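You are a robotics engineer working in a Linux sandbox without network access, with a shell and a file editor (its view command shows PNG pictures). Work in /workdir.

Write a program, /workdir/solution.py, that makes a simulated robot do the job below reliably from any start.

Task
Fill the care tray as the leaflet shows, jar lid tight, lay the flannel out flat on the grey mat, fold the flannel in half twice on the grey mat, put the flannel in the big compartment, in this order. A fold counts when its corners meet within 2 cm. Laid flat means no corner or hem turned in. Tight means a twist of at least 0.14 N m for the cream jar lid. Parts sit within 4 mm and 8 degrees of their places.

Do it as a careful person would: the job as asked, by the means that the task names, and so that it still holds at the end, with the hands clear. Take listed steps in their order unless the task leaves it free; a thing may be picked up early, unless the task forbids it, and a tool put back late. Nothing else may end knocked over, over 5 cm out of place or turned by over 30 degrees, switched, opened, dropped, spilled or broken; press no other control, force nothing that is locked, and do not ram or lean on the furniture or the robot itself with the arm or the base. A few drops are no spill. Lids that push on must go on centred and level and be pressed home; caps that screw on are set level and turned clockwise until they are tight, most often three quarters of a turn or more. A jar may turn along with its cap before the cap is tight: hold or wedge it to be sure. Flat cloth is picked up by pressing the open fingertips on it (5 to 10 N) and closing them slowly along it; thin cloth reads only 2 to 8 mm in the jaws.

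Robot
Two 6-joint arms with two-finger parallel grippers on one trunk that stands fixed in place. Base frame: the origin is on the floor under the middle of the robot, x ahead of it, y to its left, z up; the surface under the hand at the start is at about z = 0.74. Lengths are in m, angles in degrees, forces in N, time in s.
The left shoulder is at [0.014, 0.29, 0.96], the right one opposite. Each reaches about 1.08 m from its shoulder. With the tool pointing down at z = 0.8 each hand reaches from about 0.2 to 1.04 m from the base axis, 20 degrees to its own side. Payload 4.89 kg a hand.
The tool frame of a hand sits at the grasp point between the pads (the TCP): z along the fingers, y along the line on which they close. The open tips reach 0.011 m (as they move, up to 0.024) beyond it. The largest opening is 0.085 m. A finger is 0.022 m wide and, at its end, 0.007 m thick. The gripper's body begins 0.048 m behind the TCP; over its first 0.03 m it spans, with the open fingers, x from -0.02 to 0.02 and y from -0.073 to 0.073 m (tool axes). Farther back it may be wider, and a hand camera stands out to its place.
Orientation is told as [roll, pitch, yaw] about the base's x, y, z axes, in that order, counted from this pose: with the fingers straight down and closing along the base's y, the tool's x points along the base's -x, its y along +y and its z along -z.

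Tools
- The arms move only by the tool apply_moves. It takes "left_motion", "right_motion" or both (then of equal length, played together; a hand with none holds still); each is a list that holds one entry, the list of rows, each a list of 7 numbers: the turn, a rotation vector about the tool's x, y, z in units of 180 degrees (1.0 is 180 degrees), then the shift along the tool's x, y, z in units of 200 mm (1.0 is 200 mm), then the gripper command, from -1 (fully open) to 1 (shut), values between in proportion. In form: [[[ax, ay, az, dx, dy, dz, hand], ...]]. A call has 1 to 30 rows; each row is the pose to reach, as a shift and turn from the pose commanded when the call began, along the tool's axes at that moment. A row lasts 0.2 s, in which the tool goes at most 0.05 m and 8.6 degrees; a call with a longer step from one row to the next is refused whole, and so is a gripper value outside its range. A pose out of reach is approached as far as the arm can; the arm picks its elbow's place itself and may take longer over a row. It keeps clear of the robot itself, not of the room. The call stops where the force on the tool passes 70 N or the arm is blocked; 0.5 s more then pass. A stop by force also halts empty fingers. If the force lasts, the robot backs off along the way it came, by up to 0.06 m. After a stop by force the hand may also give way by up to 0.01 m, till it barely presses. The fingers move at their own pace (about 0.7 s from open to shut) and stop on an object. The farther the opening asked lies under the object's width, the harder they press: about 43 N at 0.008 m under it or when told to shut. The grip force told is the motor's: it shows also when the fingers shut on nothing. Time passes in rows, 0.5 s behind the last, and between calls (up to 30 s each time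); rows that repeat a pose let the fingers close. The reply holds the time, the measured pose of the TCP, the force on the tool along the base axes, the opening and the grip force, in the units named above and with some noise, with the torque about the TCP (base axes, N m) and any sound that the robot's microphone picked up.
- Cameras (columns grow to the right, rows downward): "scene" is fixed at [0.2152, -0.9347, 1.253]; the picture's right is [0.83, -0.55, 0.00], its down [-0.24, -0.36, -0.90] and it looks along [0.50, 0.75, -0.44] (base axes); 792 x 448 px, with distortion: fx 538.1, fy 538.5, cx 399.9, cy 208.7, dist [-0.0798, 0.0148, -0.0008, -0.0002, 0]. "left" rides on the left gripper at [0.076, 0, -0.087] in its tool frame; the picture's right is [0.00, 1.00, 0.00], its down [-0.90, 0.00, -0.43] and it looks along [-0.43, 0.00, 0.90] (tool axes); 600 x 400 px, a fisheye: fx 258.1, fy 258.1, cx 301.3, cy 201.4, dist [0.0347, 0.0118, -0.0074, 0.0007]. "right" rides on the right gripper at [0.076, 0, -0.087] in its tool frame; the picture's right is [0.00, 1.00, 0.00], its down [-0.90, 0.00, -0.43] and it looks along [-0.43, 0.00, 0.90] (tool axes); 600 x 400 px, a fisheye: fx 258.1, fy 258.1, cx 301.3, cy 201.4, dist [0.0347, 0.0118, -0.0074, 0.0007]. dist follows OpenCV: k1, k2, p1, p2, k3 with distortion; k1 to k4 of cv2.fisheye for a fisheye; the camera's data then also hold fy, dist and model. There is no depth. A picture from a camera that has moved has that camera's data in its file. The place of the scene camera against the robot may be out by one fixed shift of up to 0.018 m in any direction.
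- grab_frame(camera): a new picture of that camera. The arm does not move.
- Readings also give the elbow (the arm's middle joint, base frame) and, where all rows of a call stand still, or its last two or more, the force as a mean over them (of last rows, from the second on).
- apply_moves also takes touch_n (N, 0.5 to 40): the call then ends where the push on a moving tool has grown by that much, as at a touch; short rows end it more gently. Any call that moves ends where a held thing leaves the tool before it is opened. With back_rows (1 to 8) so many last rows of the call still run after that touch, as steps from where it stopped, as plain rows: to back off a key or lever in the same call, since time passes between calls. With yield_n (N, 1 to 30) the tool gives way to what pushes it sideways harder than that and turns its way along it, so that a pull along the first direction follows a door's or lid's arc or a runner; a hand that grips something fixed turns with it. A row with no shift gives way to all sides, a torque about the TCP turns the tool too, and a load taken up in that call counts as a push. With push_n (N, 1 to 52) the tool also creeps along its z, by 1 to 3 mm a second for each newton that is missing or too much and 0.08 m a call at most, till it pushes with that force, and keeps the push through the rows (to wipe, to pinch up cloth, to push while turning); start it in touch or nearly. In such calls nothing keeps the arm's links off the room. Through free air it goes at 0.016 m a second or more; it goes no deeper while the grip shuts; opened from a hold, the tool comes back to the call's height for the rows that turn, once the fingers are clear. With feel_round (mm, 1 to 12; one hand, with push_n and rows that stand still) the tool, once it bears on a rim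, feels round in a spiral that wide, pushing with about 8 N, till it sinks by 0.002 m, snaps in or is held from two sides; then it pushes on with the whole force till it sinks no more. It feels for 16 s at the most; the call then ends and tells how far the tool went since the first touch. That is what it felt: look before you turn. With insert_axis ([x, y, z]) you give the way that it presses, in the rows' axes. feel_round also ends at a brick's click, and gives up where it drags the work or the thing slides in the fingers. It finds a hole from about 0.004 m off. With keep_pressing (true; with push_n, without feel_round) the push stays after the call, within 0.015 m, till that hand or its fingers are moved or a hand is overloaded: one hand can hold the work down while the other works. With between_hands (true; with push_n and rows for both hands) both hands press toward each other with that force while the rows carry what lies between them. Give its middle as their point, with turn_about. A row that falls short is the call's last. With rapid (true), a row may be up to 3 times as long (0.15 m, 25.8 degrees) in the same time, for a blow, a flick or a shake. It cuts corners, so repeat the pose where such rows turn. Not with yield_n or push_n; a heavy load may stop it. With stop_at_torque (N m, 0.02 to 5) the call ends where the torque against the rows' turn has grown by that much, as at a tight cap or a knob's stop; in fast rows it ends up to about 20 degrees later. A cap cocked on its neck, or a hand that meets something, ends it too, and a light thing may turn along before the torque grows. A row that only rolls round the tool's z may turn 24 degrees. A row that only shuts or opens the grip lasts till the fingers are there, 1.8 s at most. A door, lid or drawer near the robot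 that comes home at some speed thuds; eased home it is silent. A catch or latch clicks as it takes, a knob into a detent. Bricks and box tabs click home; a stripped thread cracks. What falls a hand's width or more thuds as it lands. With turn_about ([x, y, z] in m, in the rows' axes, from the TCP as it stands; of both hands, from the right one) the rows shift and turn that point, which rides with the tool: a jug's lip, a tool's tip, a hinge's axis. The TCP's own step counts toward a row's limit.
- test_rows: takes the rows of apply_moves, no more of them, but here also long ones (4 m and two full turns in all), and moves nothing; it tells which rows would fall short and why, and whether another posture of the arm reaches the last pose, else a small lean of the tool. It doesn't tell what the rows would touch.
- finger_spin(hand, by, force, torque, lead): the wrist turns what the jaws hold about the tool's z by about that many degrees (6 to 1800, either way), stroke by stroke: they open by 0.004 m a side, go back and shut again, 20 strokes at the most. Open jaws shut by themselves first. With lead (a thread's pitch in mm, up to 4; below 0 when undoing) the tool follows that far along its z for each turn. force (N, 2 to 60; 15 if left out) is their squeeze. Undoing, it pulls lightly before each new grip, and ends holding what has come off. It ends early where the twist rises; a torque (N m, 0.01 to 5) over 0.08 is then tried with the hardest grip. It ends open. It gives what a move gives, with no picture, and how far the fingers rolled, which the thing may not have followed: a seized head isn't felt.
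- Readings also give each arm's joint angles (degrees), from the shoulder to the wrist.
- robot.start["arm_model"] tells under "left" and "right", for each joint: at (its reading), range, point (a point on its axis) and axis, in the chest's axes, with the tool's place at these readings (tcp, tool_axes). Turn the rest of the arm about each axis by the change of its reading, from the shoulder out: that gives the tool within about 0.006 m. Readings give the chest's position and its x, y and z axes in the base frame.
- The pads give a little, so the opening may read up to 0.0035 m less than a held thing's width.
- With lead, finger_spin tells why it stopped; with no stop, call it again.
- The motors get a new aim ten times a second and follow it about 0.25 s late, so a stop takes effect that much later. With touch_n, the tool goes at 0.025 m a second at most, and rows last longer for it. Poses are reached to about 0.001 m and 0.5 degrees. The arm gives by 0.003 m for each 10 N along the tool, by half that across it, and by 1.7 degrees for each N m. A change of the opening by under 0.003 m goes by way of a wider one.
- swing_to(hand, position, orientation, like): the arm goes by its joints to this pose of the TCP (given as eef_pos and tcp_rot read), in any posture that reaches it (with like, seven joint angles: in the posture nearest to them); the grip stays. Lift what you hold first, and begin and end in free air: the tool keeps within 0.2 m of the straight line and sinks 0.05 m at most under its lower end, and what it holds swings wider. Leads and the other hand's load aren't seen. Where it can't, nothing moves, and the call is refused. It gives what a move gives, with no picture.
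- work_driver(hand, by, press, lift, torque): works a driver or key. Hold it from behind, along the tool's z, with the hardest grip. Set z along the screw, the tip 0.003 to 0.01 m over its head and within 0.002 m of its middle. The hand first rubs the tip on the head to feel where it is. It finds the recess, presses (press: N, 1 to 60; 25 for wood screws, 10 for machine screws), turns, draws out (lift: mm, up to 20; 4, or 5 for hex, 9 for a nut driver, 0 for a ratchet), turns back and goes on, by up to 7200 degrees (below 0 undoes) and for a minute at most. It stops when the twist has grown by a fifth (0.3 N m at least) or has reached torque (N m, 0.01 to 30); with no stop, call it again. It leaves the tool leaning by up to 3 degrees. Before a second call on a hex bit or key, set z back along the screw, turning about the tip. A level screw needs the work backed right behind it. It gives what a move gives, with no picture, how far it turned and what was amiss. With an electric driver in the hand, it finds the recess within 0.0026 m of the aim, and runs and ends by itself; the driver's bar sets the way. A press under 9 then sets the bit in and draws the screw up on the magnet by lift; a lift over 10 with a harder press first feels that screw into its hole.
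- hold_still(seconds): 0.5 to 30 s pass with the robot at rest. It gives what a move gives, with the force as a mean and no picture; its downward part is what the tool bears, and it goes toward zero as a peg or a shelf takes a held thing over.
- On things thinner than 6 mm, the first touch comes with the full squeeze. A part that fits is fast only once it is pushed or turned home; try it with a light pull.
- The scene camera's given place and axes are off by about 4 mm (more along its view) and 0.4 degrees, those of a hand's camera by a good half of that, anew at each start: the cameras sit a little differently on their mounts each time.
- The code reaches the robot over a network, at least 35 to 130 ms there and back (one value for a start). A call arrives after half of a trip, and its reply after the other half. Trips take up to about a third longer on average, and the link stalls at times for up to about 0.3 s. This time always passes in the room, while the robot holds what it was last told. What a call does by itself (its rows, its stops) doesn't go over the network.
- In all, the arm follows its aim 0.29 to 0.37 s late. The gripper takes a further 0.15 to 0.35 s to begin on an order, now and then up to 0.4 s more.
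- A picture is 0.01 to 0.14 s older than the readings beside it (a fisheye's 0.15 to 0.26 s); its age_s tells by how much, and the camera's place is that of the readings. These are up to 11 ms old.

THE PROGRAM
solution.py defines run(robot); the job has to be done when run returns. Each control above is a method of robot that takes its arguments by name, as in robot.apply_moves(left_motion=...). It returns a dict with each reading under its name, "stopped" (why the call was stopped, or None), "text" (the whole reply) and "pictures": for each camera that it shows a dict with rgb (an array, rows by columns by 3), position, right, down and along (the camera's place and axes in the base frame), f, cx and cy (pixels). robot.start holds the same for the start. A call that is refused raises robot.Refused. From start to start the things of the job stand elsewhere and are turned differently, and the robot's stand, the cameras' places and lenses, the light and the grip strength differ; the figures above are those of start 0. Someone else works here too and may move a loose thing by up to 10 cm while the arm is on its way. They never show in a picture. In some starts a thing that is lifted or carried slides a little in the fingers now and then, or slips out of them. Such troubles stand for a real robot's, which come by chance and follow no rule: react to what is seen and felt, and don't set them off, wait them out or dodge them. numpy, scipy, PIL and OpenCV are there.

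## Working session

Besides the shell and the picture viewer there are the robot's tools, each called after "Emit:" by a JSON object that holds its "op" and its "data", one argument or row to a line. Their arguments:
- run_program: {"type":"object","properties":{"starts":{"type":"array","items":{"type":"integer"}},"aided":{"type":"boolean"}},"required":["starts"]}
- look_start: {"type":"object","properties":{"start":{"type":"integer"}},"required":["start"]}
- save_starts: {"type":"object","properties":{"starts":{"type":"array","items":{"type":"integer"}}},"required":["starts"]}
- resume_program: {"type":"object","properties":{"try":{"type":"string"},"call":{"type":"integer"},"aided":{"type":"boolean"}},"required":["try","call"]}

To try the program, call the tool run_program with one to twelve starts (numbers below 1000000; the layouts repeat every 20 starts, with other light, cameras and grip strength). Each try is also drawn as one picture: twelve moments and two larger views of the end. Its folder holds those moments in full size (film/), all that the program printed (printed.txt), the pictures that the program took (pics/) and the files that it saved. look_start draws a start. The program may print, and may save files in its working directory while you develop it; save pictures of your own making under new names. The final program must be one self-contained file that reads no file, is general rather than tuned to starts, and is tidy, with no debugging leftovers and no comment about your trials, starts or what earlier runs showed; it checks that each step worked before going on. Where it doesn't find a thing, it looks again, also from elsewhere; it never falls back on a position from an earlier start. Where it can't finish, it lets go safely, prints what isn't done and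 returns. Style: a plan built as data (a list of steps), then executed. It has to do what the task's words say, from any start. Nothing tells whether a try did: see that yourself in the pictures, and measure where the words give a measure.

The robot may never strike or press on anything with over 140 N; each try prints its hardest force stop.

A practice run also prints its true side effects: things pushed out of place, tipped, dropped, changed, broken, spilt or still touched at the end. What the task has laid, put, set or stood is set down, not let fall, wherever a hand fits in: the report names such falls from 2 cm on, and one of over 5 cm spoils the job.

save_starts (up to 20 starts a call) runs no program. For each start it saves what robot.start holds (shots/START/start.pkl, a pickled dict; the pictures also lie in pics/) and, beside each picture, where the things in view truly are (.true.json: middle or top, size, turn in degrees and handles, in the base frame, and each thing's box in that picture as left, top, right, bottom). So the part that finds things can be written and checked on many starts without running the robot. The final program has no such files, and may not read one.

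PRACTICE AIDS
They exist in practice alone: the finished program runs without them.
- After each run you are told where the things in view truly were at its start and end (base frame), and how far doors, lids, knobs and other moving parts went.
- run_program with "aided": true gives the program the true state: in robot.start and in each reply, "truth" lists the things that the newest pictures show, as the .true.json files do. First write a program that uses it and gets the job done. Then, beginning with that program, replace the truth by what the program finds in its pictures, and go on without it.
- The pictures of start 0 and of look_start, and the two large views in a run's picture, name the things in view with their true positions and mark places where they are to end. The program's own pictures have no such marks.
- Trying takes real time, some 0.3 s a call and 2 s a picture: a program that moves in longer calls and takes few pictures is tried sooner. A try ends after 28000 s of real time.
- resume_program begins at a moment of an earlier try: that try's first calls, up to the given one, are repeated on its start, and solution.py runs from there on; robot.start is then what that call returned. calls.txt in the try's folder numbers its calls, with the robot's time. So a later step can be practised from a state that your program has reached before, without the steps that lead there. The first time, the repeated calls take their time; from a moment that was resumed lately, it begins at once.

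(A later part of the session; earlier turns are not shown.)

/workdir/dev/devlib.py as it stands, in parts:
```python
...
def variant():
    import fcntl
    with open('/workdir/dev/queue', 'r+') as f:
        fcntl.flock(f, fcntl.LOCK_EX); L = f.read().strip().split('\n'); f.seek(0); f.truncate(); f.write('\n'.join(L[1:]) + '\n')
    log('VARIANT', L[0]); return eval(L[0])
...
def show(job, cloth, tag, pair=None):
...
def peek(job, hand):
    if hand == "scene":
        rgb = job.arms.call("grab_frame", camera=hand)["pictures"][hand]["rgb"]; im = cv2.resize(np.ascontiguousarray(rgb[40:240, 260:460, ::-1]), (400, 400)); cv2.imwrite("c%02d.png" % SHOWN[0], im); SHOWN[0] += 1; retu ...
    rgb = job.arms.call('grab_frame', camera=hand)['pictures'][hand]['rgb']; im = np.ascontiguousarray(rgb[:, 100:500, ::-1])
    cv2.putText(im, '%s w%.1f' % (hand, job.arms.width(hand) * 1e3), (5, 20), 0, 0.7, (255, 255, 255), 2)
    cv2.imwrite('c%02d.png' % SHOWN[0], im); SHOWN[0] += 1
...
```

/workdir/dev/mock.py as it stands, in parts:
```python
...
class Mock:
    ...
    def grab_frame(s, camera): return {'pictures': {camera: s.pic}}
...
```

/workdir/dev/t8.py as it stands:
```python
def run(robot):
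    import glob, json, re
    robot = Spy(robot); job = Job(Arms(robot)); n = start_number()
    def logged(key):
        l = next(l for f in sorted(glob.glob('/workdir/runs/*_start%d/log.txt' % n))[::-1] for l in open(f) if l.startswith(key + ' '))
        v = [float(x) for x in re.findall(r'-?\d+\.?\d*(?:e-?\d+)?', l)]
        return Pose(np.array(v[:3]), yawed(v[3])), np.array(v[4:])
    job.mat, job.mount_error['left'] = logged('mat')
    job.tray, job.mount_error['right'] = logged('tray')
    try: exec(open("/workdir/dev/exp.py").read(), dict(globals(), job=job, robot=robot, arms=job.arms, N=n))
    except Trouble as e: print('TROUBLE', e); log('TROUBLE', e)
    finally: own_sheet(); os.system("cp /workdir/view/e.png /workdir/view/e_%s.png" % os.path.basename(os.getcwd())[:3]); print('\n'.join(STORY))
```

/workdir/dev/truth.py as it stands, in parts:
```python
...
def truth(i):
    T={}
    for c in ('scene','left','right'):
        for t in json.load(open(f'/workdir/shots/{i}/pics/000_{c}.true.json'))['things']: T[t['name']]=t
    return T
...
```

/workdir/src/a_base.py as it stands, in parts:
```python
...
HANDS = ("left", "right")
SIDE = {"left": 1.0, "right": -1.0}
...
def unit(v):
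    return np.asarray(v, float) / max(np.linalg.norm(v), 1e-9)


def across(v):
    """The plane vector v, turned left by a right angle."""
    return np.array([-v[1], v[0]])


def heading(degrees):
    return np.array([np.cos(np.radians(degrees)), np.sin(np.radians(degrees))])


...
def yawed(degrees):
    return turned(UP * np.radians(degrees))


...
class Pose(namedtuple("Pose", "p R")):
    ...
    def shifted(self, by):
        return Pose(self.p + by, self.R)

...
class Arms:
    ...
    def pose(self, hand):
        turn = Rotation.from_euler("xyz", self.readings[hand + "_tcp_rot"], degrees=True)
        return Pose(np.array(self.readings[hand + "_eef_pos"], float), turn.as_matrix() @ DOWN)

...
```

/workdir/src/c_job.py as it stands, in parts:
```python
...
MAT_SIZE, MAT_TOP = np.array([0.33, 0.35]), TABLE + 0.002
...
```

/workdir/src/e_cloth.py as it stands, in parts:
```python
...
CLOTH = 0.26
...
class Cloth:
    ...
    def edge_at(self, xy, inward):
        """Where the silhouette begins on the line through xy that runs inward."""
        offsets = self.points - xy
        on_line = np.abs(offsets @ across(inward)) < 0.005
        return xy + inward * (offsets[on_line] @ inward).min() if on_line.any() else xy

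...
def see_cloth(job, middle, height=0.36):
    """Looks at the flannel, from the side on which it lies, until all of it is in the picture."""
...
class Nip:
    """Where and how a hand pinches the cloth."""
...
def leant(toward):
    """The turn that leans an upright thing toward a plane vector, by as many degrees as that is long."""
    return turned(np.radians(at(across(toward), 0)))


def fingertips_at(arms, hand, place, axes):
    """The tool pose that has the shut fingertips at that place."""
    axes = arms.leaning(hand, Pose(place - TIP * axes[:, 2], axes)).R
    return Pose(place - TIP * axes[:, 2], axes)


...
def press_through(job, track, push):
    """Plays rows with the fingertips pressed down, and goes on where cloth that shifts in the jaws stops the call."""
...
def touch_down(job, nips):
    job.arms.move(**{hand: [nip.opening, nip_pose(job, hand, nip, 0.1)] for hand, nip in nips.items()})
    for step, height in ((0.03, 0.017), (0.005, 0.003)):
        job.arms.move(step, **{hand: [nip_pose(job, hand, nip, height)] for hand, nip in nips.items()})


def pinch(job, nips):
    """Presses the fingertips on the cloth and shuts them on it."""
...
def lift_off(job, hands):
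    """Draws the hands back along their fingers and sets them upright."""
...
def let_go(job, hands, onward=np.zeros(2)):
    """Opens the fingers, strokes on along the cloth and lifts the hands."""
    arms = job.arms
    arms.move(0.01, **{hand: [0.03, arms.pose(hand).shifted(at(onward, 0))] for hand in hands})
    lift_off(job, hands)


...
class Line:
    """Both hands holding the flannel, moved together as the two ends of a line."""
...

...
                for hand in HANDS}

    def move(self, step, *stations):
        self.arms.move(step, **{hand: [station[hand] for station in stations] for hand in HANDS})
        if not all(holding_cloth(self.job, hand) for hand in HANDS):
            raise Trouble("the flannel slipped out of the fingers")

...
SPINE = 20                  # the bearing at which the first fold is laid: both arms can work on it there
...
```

Emit:
{"op": "resume_program", "data": {
  "try": "034_start110",
  "call": 86,
  "aided": true
}}

```text
start 110: the program ran to its end; ended at 286 s after 30 calls; force stops 0; side effects: none; picture: runs/040_start110/film.png
truly, at the start (base frame, m): care tray middle [0.682, -0.25, 0.756], turned -91.0 degrees; black polish tin middle [0.652, -0.459, 0.751], turned -117.0 degrees; brown polish tin middle [0.691, -0.559, 0.751], turned 166.0 degrees; suede block middle [0.899, -0.513, 0.753], turned -180.0 degrees; horsehair brush middle [0.393, -0.384, 0.756], turned 15.0 degrees; shoe cream jar middle [0.831, -0.396, 0.762], turned -109.0 degrees; cream jar lid middle [0.777, -0.489, 0.747], turned -97.0 degrees; flannel middle [0.735, 0.324, 0.756], its own corners [[0.634, 0.346, 0.744], [0.722, 0.29, 0.741], [0.829, 0.266, 0.741], [0.744, 0.394, 0.741]], 27% lying open;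 grey mat top [0.728, 0.045, 0.742], turned -90.0 degrees; big compartment top [0.61, -0.249, 0.746], turned -91.0 degrees; heel block middle [0.617, -0.653, 0.754], turned -90.0 degrees
truly, at the end (base frame, m): care tray middle [0.682, -0.25, 0.756], turned -91.0 degrees; black polish tin middle [0.652, -0.459, 0.751], turned -117.0 degrees; brown polish tin middle [0.691, -0.559, 0.751], turned 166.0 degrees; suede block middle [0.899, -0.513, 0.753], turned -180.0 degrees; horsehair brush middle [0.393, -0.384, 0.756], turned 15.0 degrees; shoe cream jar middle [0.831, -0.396, 0.762], turned -109.0 degrees; cream jar lid middle [0.777, -0.489, 0.747], turned -97.0 degrees; flannel middle [0.61, -0.262, 0.75], its own corners [[0.545, -0.2, 0.747], [0.553, -0.194, 0.753], [0.55, -0.191, 0.755], [0.55, -0.202, 0.761]], 26% lying open; grey mat top [0.728, 0.045, 0.742], turned -90.0 degrees; big compartment top [0.61, -0.249, 0.746], turned -91.0 degrees; right blue pump middle [0.679, 0.587, 0.781], turned -180.0 degrees; left blue pump middle [0.768, 0.587, 0.781], turned -180.0 degrees; heel block middle [0.617, -0.653, 0.754], turned -90.0 degrees; heel trim middle [0.701, -0.653, 0.756], turned -90.0 degrees
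{'d0': 0.003, 's': 0.016, 'tilt': 18, 'rin': 0.012, 'rtilt': 15, 'aoff': 0.0, 'L': 0.118, 'ramp': 0.075, 'dip': 0.022, 'outer': -0.004, 'inner': 0.034, 'stilt': 8, 'sweep': 0.5, 'stow': True}
w 2.3 2.9 z 769.5
[[-4,1,-4],[2,-7,-2],[3,6,0],[-1,1,6]]
fold2 s0.28 o0.26 gap 12
pinched w3.8 [[-5, 3, 5, -2], [1, -7, 4, 1], [-4, -2, 0, 6]]
hanging [[-9, -7, 1, 16], [3, -3, -2, 2], [-2, -5, -5, 10]]
[[-3,4,-7],[3,-3,-1],[6,0,1],[-5,-1,7]]
stowed s0.29 o0.26 gap 15
```

```bash
cd /workdir; cat > dev/stack.py <<'EOF'
import cv2, numpy as np, sys
ims=[cv2.imread('/workdir/view/e_%s.png'%k) for k in sys.argv[2:]]; w=int(sys.argv[1])*320
cv2.imwrite('/workdir/view/a.png', np.vstack([cv2.copyMakeBorder(i,0,0,0,2000,0)[:, :w] for i in ims]))
EOF
python3 dev/stack.py 5 038 039 040
```

```text
(no output)
```

View /workdir/view/a.png

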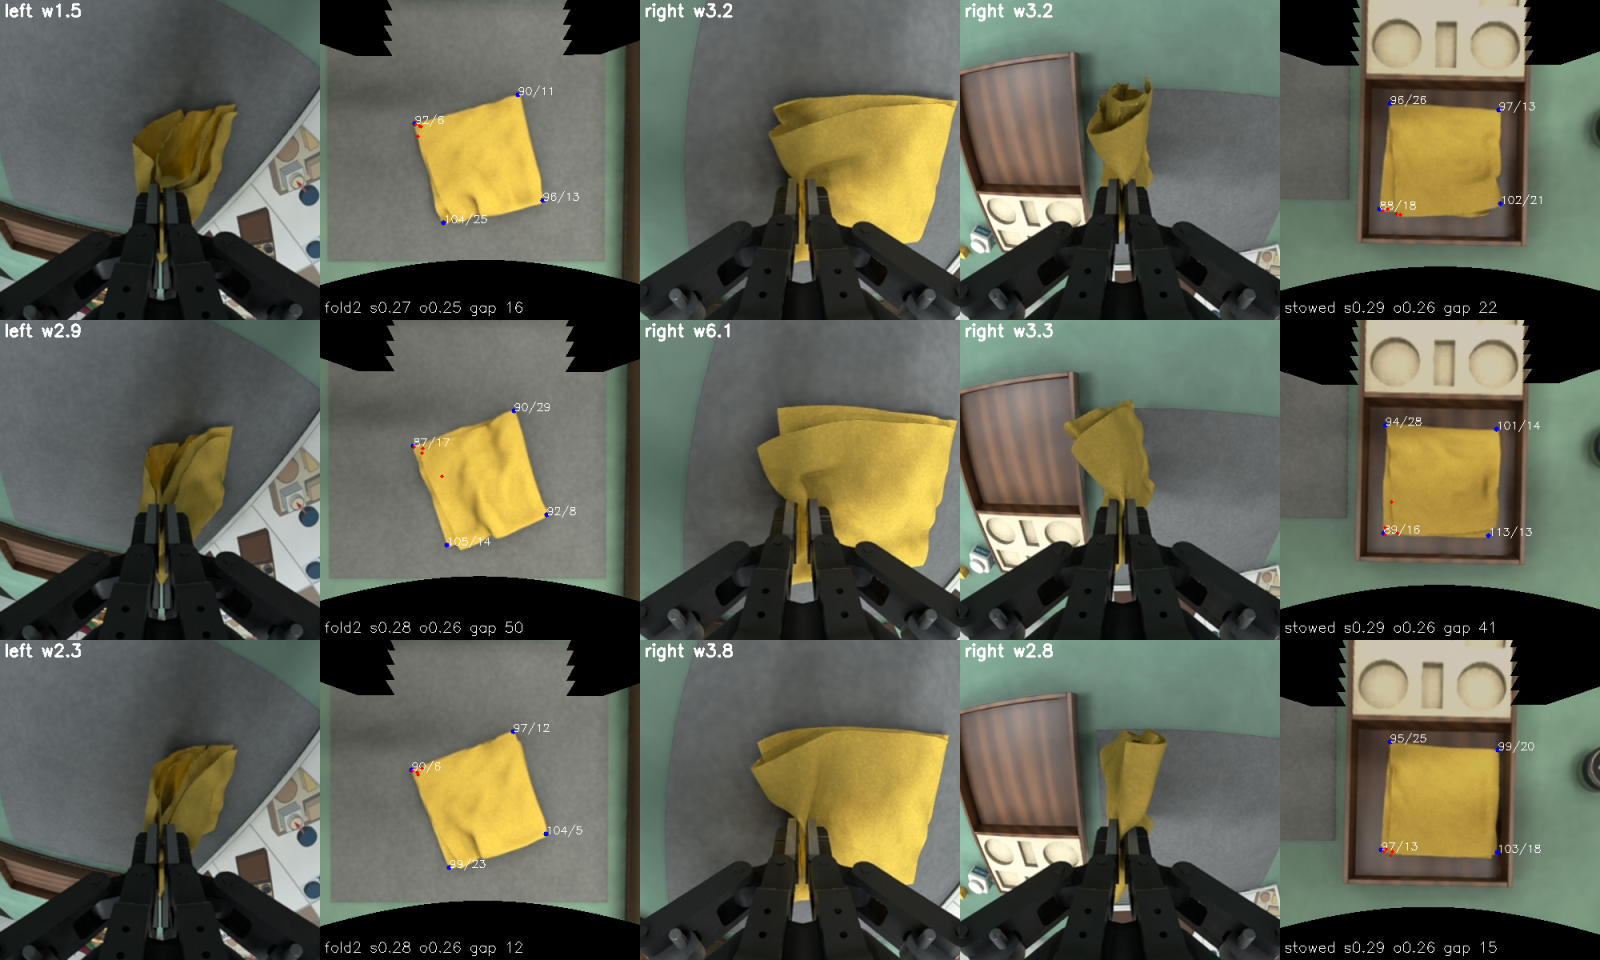

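```bash
cd /workdir
python3 - <<'EOF'
s = open('/workdir/src/e_cloth.py').read()
a = s.index('    def at(self, middle, height'); b = s.index('    def move(self, step, *stations)')
s = s[:a] + '''    def at(self, middle, height, turn=0.0, tipping=(0.0, 0.0), slack=0.0, roll=0.0):
        """The hands' poses with the fingertips that high over the mat; roll lifts the left end about the right one."""
        left, span = heading(turn + 90), self.span - slack
        right_end, rolled = at(middle - span / 2 * left, MAT_TOP + height), leant(-roll * left)
        ends = {"left": right_end + rolled @ at(span * left, 0), "right": right_end}
        return {hand: fingertips_at(self.arms, hand, ends[hand], rolled @ leant(tipping) @ yawed(turn - self.turn) @ self.nips[hand].axes)
                for hand in HANDS}

''' + s[b:]
open('/workdir/src/e_cloth.py', 'w').write(s)
EOF
cat > dev/exp.py <<'EOF'
V = dict(d0=0.003, s=0.019, tilt=18, rin=0.012, rtilt=15, rolls=(20, 0, 20, 0, 20)); V.update(variant()); STORY.append(str(V))
def corners(tag, frame):
    robot.grab_frame(camera='left')
    c = np.array(robot.truth['flannel']['own_corners']); STORY.append('%s %s' % (tag, np.round((c - c.mean(0)) @ frame * 1000).astype(int).T.tolist()))
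def fold2():
    cloth = job.cloth = see_cloth(job, job.mat.xy, 0.28)
    box, _ = cloth.box(SPINE)
    along, left = box.R[:2, 0], box.R[:2, 1]
    middle = box.xy
    nips = {"left": Nip(cloth.edge_at(middle, -left) - (V['d0'] + V['s']) * left, along, 0.034, tipping=V['tilt'] * left, slide=V['s']),
            "right": Nip(cloth.edge_at(middle, left) + V['rin'] * left, along, 0.034, tipping=-V['rtilt'] * left)}
    line = Line(job, nips); pinch(job, nips)
    turn, way, end = box.yaw, -along, job.mat.xy - 0.10 * along
    high, start = CLOTH / 2 + 0.012, end - 0.22 * way
    here = line.middle
    for roll in V['rolls']:
        line.move(0.025, *(line.at(here + share * (start - here), max(0.01, min(1, 1.4 * share) * high), line.turn + share * (turn - line.turn)) for share in np.linspace(0, 1, 8)[1:]))
        corners('hang', box.R)
        line.move(0.015, line.at(start + 0.005 * way, 0.124, turn, roll=roll), line.at(start + 0.09 * way, 0.075, turn, roll=roll)); peek(job, 'left')
        line.move(0.015, line.at(end - 0.04 * way, 0.027, turn, 20 * way), line.at(end, 0.014, turn, 20 * way))
        corners('roll %d' % roll, box.R); here = end
        if roll is not V['rolls'][-1] or True: pass
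        last = (line, turn, way, end)
        if roll != V['rolls'][-1] or len(STORY) < 2 * len(V['rolls']) + 1:
            line.move(0.025, line.at(end - 0.02 * way, 0.07, turn), line.at(end - 0.07 * way, high, turn)); here = end - 0.07 * way
            line.move(0.025, line.at(start, high, turn)); here = start
            high0 = high
            line.middle = start
            continue
    let_go(job, HANDS, 0.015 * way)
    show(job, see_cloth(job, end - 0.06 * way, 0.28), 'fold2')
def fold2():
    cloth = job.cloth = see_cloth(job, job.mat.xy, 0.28)
    box, _ = cloth.box(SPINE)
    along, left = box.R[:2, 0], box.R[:2, 1]
    nips = {"left": Nip(cloth.edge_at(box.xy, -left) - (V['d0'] + V['s']) * left, along, 0.034, tipping=V['tilt'] * left, slide=V['s']),
            "right": Nip(cloth.edge_at(box.xy, left) + V['rin'] * left, along, 0.034, tipping=-V['rtilt'] * left)}
    line = Line(job, nips); pinch(job, nips)
    turn, way, end = box.yaw, -along, job.mat.xy - 0.10 * along
    high, start = CLOTH / 2 + 0.012, end - 0.22 * way
    for k, roll in enumerate(V['rolls']):
        if k: line.move(0.025, line.at(end - 0.03 * way, 0.08, turn), line.at(end - 0.08 * way, high, turn), line.at(start, high, turn))
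        else: line.move(0.02, *(line.at(line.middle + share * (start - line.middle), max(0.02, min(1, 1.3 * share) * high), line.turn + share * (turn - line.turn)) for share in np.linspace(0, 1, 8)[1:]))
        corners('hang', box.R)
        line.move(0.015, line.at(start + 0.005 * way, 0.124, turn, roll=roll), line.at(start + 0.09 * way, 0.075, turn, roll=roll)); peek(job, 'left')
        line.move(0.015, line.at(end - 0.04 * way, 0.027, turn, 20 * way), line.at(end, 0.014, turn, 20 * way))
        corners('ROLL %d' % roll, box.R)
    let_go(job, HANDS, 0.015 * way)
    show(job, see_cloth(job, end - 0.06 * way, 0.28), 'fold2')
fold2()
EOF
python3 - <<'EOF'
s=open('/workdir/dev/exp.py').read(); a=s.index('def fold2'); b=s.index('def fold2', a+5); open('/workdir/dev/exp.py','w').write(s[:a]+s[b:])
EOF
printf "dict(rolls=(18,0,18))\ndict(rolls=(0,18,0))\ndict(rolls=(18,18,18),s=0.016)\n" > dev/queue; dev/mk t8
```

```text
(no output)
```

Emit:
{"op": "resume_program", "data": {
  "try": "034_start110",
  "call": 86,
  "aided": true
}}

```text
start 110: the program ran to its end; ended at 274 s after 31 calls; force stops 0; side effects: none; picture: runs/041_start110/film.png
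truly, at the start (base frame, m): care tray middle [0.682, -0.25, 0.756], turned -91.0 degrees; black polish tin middle [0.652, -0.459, 0.751], turned -117.0 degrees; brown polish tin middle [0.691, -0.559, 0.751], turned 166.0 degrees; suede block middle [0.899, -0.513, 0.753], turned -180.0 degrees; horsehair brush middle [0.393, -0.384, 0.756], turned 15.0 degrees; shoe cream jar middle [0.831, -0.396, 0.762], turned -109.0 degrees; cream jar lid middle [0.777, -0.489, 0.747], turned -97.0 degrees; flannel middle [0.735, 0.324, 0.756], its own corners [[0.634, 0.346, 0.744], [0.722, 0.29, 0.741], [0.829, 0.266, 0.741], [0.744, 0.394, 0.741]], 27% lying open; grey mat top [0.728, 0.045, 0.742], turned -90.0 degrees; big compartment top [0.61, -0.249, 0.746], turned -91.0 degrees; heel block middle [0.617, -0.653, 0.754], turned -90.0 degrees
truly, at the end (base frame, m): care tray middle [0.682, -0.25, 0.756], turned -91.0 degrees; black polish tin middle [0.652, -0.459, 0.751], turned -117.0 degrees; brown polish tin middle [0.691, -0.559, 0.751], turned 166.0 degrees; suede block middle [0.899, -0.513, 0.753], turned -180.0 degrees; horsehair brush middle [0.393, -0.384, 0.756], turned 15.0 degrees; shoe cream jar middle [0.831, -0.396, 0.762], turned -109.0 degrees; cream jar lid middle [0.777, -0.489, 0.747], turned -97.0 degrees; flannel middle [0.686, 0.033, 0.748], its own corners [[0.713, 0.114, 0.743], [0.729, 0.11, 0.745], [0.727, 0.118, 0.748], [0.721, 0.111, 0.755]], 26% lying open; grey mat top [0.728, 0.045, 0.742], turned -90.0 degrees; big compartment top [0.61, -0.249, 0.746], turned -91.0 degrees; leaflet middle [0.991, 0.06, 0.873], turned -89.0 degrees; heel block middle [0.617, -0.653, 0.754], turned -90.0 degrees; heel trim middle [0.701,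 -0.653, 0.756], turned -90.0 degrees; steel shank middle [0.668, -0.731, 0.772], turned -90.0 degrees
{'d0': 0.003, 's': 0.019, 'tilt': 18, 'rin': 0.012, 'rtilt': 15, 'rolls': (18, 0, 18)}
hang [[-28, -11, 4, 35], [-8, -3, 7, 4], [4, -7, -5, 8]]
ROLL 18 [[-7, 5, 5, -3], [-7, -3, 7, 3], [-4, -2, -1, 8]]
hang [[-23, -7, 3, 26], [-13, -1, 9, 5], [3, -6, -4, 5]]
ROLL 0 [[-7, 4, 5, -2], [-2, -5, 5, 2], [-4, -2, 1, 7]]
hang [[-21, -6, 3, 25], [-10, -2, 9, 4], [2, -6, -3, 5]]
ROLL 18 [[-8, 5, 6, -3], [4, -5, 3, -1], [-5, -3, 0, 7]]
[[-9,4,-5],[5,-5,-3],[6,3,0],[-2,-2,7]]
fold2 s0.28 o0.26 gap 16
```

Emit:
{"op": "resume_program", "data": {
  "try": "034_start110",
  "call": 86,
  "aided": true
}}

```text
start 110: the program ran to its end; ended at 279 s after 31 calls; force stops 0; side effects: none; picture: runs/042_start110/film.png
truly, at the start (base frame, m): care tray middle [0.682, -0.25, 0.756], turned -91.0 degrees; black polish tin middle [0.652, -0.459, 0.751], turned -117.0 degrees; brown polish tin middle [0.691, -0.559, 0.751], turned 166.0 degrees; suede block middle [0.899, -0.513, 0.753], turned -180.0 degrees; horsehair brush middle [0.393, -0.384, 0.756], turned 15.0 degrees; shoe cream jar middle [0.831, -0.396, 0.762], turned -109.0 degrees; cream jar lid middle [0.777, -0.489, 0.747], turned -97.0 degrees; flannel middle [0.735, 0.324, 0.756], its own corners [[0.634, 0.346, 0.744], [0.722, 0.29, 0.741], [0.829, 0.266, 0.741], [0.744, 0.394, 0.741]], 27% lying open; grey mat top [0.728, 0.045, 0.742], turned -90.0 degrees; big compartment top [0.61, -0.249, 0.746], turned -91.0 degrees; heel block middle [0.617, -0.653, 0.754], turned -90.0 degrees
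truly, at the end (base frame, m): care tray middle [0.682, -0.25, 0.756], turned -91.0 degrees; black polish tin middle [0.652, -0.459, 0.751], turned -117.0 degrees; brown polish tin middle [0.691, -0.559, 0.751], turned 166.0 degrees; suede block middle [0.899, -0.513, 0.753], turned -180.0 degrees; horsehair brush middle [0.393, -0.384, 0.756], turned 15.0 degrees; shoe cream jar middle [0.831, -0.396, 0.762], turned -109.0 degrees; cream jar lid middle [0.777, -0.489, 0.747], turned -97.0 degrees; flannel middle [0.686, 0.031, 0.747], its own corners [[0.722, 0.107, 0.743], [0.729, 0.108, 0.746], [0.727, 0.119, 0.748], [0.714, 0.113, 0.755]], 27% lying open; grey mat top [0.728, 0.045, 0.742], turned -90.0 degrees; big compartment top [0.61, -0.249, 0.746], turned -91.0 degrees; leaflet middle [0.991, 0.06, 0.873], turned -89.0 degrees; heel block middle [0.617, -0.653, 0.754], turned -90.0 degrees; heel trim middle [0.701, -0.653, 0.756], turned -90.0 degrees; steel shank middle [0.668, -0.731, 0.772], turned -90.0 degrees
{'d0': 0.003, 's': 0.019, 'tilt': 18, 'rin': 0.012, 'rtilt': 15, 'rolls': (0, 18, 0)}
hang [[-26, -11, 3, 34], [-7, -5, 6, 5], [2, -8, -6, 13]]
ROLL 0 [[-1, 5, 6, -10], [-2, -7, 6, 4], [-5, -2, 1, 7]]
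hang [[-15, -6, 2, 19], [-11, -5, 8, 7], [-3, -6, -3, 12]]
ROLL 18 [[-4, 5, 7, -9], [3, -6, 3, 0], [-7, -2, 1, 6]]
hang [[-17, -5, 4, 17], [-11, -3, 7, 7], [-3, -6, -3, 10]]
ROLL 0 [[-1, 5, 7, -10], [-4, -5, 6, 4], [-5, -2, 1, 6]]
[[-3,-4,-5],[4,-6,-2],[6,5,0],[-8,4,7]]
fold2 s0.28 o0.27 gap 18
```

Emit:
{"op": "resume_program", "data": {
  "try": "034_start110",
  "call": 86,
  "aided": true
}}

```text
start 110: the program ran to its end; ended at 285 s after 31 calls; force stops 0; side effects: none; picture: runs/043_start110/film.png
truly, at the start (base frame, m): care tray middle [0.682, -0.25, 0.756], turned -91.0 degrees; black polish tin middle [0.652, -0.459, 0.751], turned -117.0 degrees; brown polish tin middle [0.691, -0.559, 0.751], turned 166.0 degrees; suede block middle [0.899, -0.513, 0.753], turned -180.0 degrees; horsehair brush middle [0.393, -0.384, 0.756], turned 15.0 degrees; shoe cream jar middle [0.831, -0.396, 0.762], turned -109.0 degrees; cream jar lid middle [0.777, -0.489, 0.747], turned -97.0 degrees; flannel middle [0.735, 0.324, 0.756], its own corners [[0.634, 0.346, 0.744], [0.722, 0.29, 0.741], [0.829, 0.266, 0.741], [0.744, 0.394, 0.741]], 27% lying open; grey mat top [0.728, 0.045, 0.742], turned -90.0 degrees; big compartment top [0.61, -0.249, 0.746], turned -91.0 degrees; heel block middle [0.617, -0.653, 0.754], turned -90.0 degrees
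truly, at the end (base frame, m): care tray middle [0.682, -0.25, 0.756], turned -91.0 degrees; black polish tin middle [0.652, -0.459, 0.751], turned -117.0 degrees; brown polish tin middle [0.691, -0.559, 0.751], turned 166.0 degrees; suede block middle [0.899, -0.513, 0.753], turned -180.0 degrees; horsehair brush middle [0.393, -0.384, 0.756], turned 15.0 degrees; shoe cream jar middle [0.831, -0.396, 0.762], turned -109.0 degrees; cream jar lid middle [0.777, -0.489, 0.747], turned -97.0 degrees; flannel middle [0.686, 0.032, 0.748], its own corners [[0.705, 0.119, 0.743], [0.729, 0.109, 0.746], [0.73, 0.115, 0.749], [0.717, 0.108, 0.755]], 27% lying open; grey mat top [0.728, 0.045, 0.742], turned -90.0 degrees; big compartment top [0.61, -0.249, 0.746], turned -91.0 degrees; leaflet middle [0.991, 0.06, 0.873], turned -89.0 degrees; heel block middle [0.617, -0.653, 0.754], turned -90.0 degrees; heel trim middle [0.701, -0.653, 0.756], turned -90.0 degrees; steel shank middle [0.668, -0.731, 0.772], turned -90.0 degrees
{'d0': 0.003, 's': 0.016, 'tilt': 18, 'rin': 0.012, 'rtilt': 15, 'rolls': (18, 18, 18)}
hang [[-21, -4, 10, 15], [-13, -1, 6, 8], [5, -8, -7, 9]]
ROLL 18 [[-11, 6, 10, -6], [6, -6, 1, -1], [-4, -2, 0, 7]]
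hang [[-19, -2, 8, 13], [-10, 0, 4, 6], [4, -7, -7, 9]]
ROLL 18 [[-14, 7, 11, -4], [12, -7, -2, -3], [-5, -1, 1, 7]]
hang [[-14, -2, 8, 9], [-5, -3, 3, 4], [4, -7, -6, 10]]
ROLL 18 [[-12, 7, 10, -5], [11, -7, -1, -3], [-5, -2, 1, 7]]
[[-12,11,-5],[7,-7,-2],[10,-1,1],[-5,-3,7]]
fold2 s0.29 o0.27 gap 26
```

```bash
cd /workdir; grep "^SHOW" runs/034_start107/log.txt | cut -c1-150 | sed -n 3,5p; grep "^SHOW" runs/032_start87/log.txt | cut -c1-150 | sed -n 3,5p
cat > dev/exp.py <<'EOF'
V = dict(d=0.028, back=0.028, push=8, inset=0.0, opening=0.012, reps=2); V.update(variant()); STORY.append(str(V))
def state(tag):
    cloth = see_cloth(job, job.mat.xy, 0.3)
    corners, flaws = cloth.flaws(job.mat.yaw); show(job, cloth, tag)
    T = np.array(robot.truth['flannel']['own_corners']); T = T[[np.linalg.norm(T[:, :2] - c, axis=1).argmin() for c in corners]]
    off = np.c_[corners + flaws - T[:, :2], T[:, 2] - 0.743]
    STORY.append('flaw %s true %s' % (np.round(np.linalg.norm(flaws, axis=1) * 1e3).astype(int).tolist(), np.round(off * 1e3).astype(int).tolist()))
    return cloth, corners, flaws, np.linalg.norm(off[:, :2], axis=1)
def roll_out(hand, corner, way):
    nip = Nip(corner - V['inset'] * way, across(way), V['opening'], yaw=-30 * SIDE[hand])
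    touch_down(job, {hand: nip}); now = arms.pose(hand)
    path = np.r_[0, 0, 0, np.linspace(0, -V['d'], 12), -V['d'], np.linspace(-V['d'], V['back'] - V['d'], 10), V['back'] - V['d']]
    press_through(job, {hand: [(now.shifted(at(way * x, 0)), nip.opening) for x in path]}, V['push'])
    lift_off(job, [hand])
cloth, corners, flaws, true = state('before'); k = int(true.argmax())
for _ in range(V['reps']):
    outward = unit(corners[k] - cloth.middle)
    roll_out('left', corners[k], unit(flaws[k] + 0.006 * outward))
    cloth, corners, flaws, true = state('rolled')
EOF
printf "dict()\ndict(d=0.04,back=0.04,inset=0.004)\n" > dev/queue
```

```text
SHOW 58 1.0 s0.59 o0.56 FL [[0.577, 0.298, 0.749], [0.742, 0.239, 0.743], [0.685, -0.018, 0.743], [0.705, 0.085, 0.75]] open 0.56 top 0.762
SHOW 70 iron4,10,7,3 s1.03 o0.98 FL [[0.632, 0.241, 0.743], [0.88, 0.225, 0.743], [0.889, -0.031, 0.743], [0.624, -0.02, 0.743]] open 0.98 top 0.753
SHOW 82 3.8 s0.96 o0.91 FL [[0.598, 0.198, 0.741], [0.842, 0.239, 0.743], [0.887, -0.007, 0.743], [0.624, -0.02, 0.743]] open 0.91 top 0.76
SHOW 59 0.4 s0.67 o0.64 FL [[0.738, 0.303, 0.741], [0.846, 0.214, 0.748], [0.826, 0.002, 0.743], [0.715, 0.038, 0.743]] open 0.64 top 0.767
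SHOW 71 iron3,1,17,3 s1.03 o0.98 FL [[0.633, 0.235, 0.743], [0.889, 0.201, 0.743], [0.89, -0.043, 0.749], [0.629, -0.032, 0.743]] open 0.98 top 0.763
SHOW 78 iron3,0,14,0 s1.04 o0.99 FL [[0.633, 0.235, 0.743], [0.892, 0.207, 0.743], [0.894, -0.038, 0.748], [0.629, -0.031, 0.743]] open 0.99 top 0.752
```

```bash
cd /workdir; ls; wc -l src/*.py dev/*.py
```

```text
dev
pics
runs
shots
solution.py
src
start0
view
   226 src/a_base.py
   203 src/b_view.py
    88 src/c_job.py
   518 src/d_tray.py
   547 src/e_cloth.py
    46 dev/base.py
    24 dev/cam.py
    24 dev/corners.py
    78 dev/devlib.py
   469 dev/e_cloth_030.py
   538 dev/e_cloth_032.py
   493 dev/e_cloth_old.py
    16 dev/edge.py
    19 dev/exp.py
     6 dev/m1.py
     6 dev/m2.py
    25 dev/mock.py
    11 dev/mont.py
    10 dev/pick.py
     8 dev/sheet.py
     3 dev/stack.py
    15 dev/story.py
    21 dev/t1.py
    11 dev/t10.py
    28 dev/t2.py
    92 dev/t3.py
     6 dev/t4.py
    51 dev/t5.py
    12 dev/t6.py
    21 dev/t7.py
    12 dev/t8.py
    24 dev/t9.py
    13 dev/tagged.py
    16 dev/trace.py
     7 dev/truth.py
  3687 total
```

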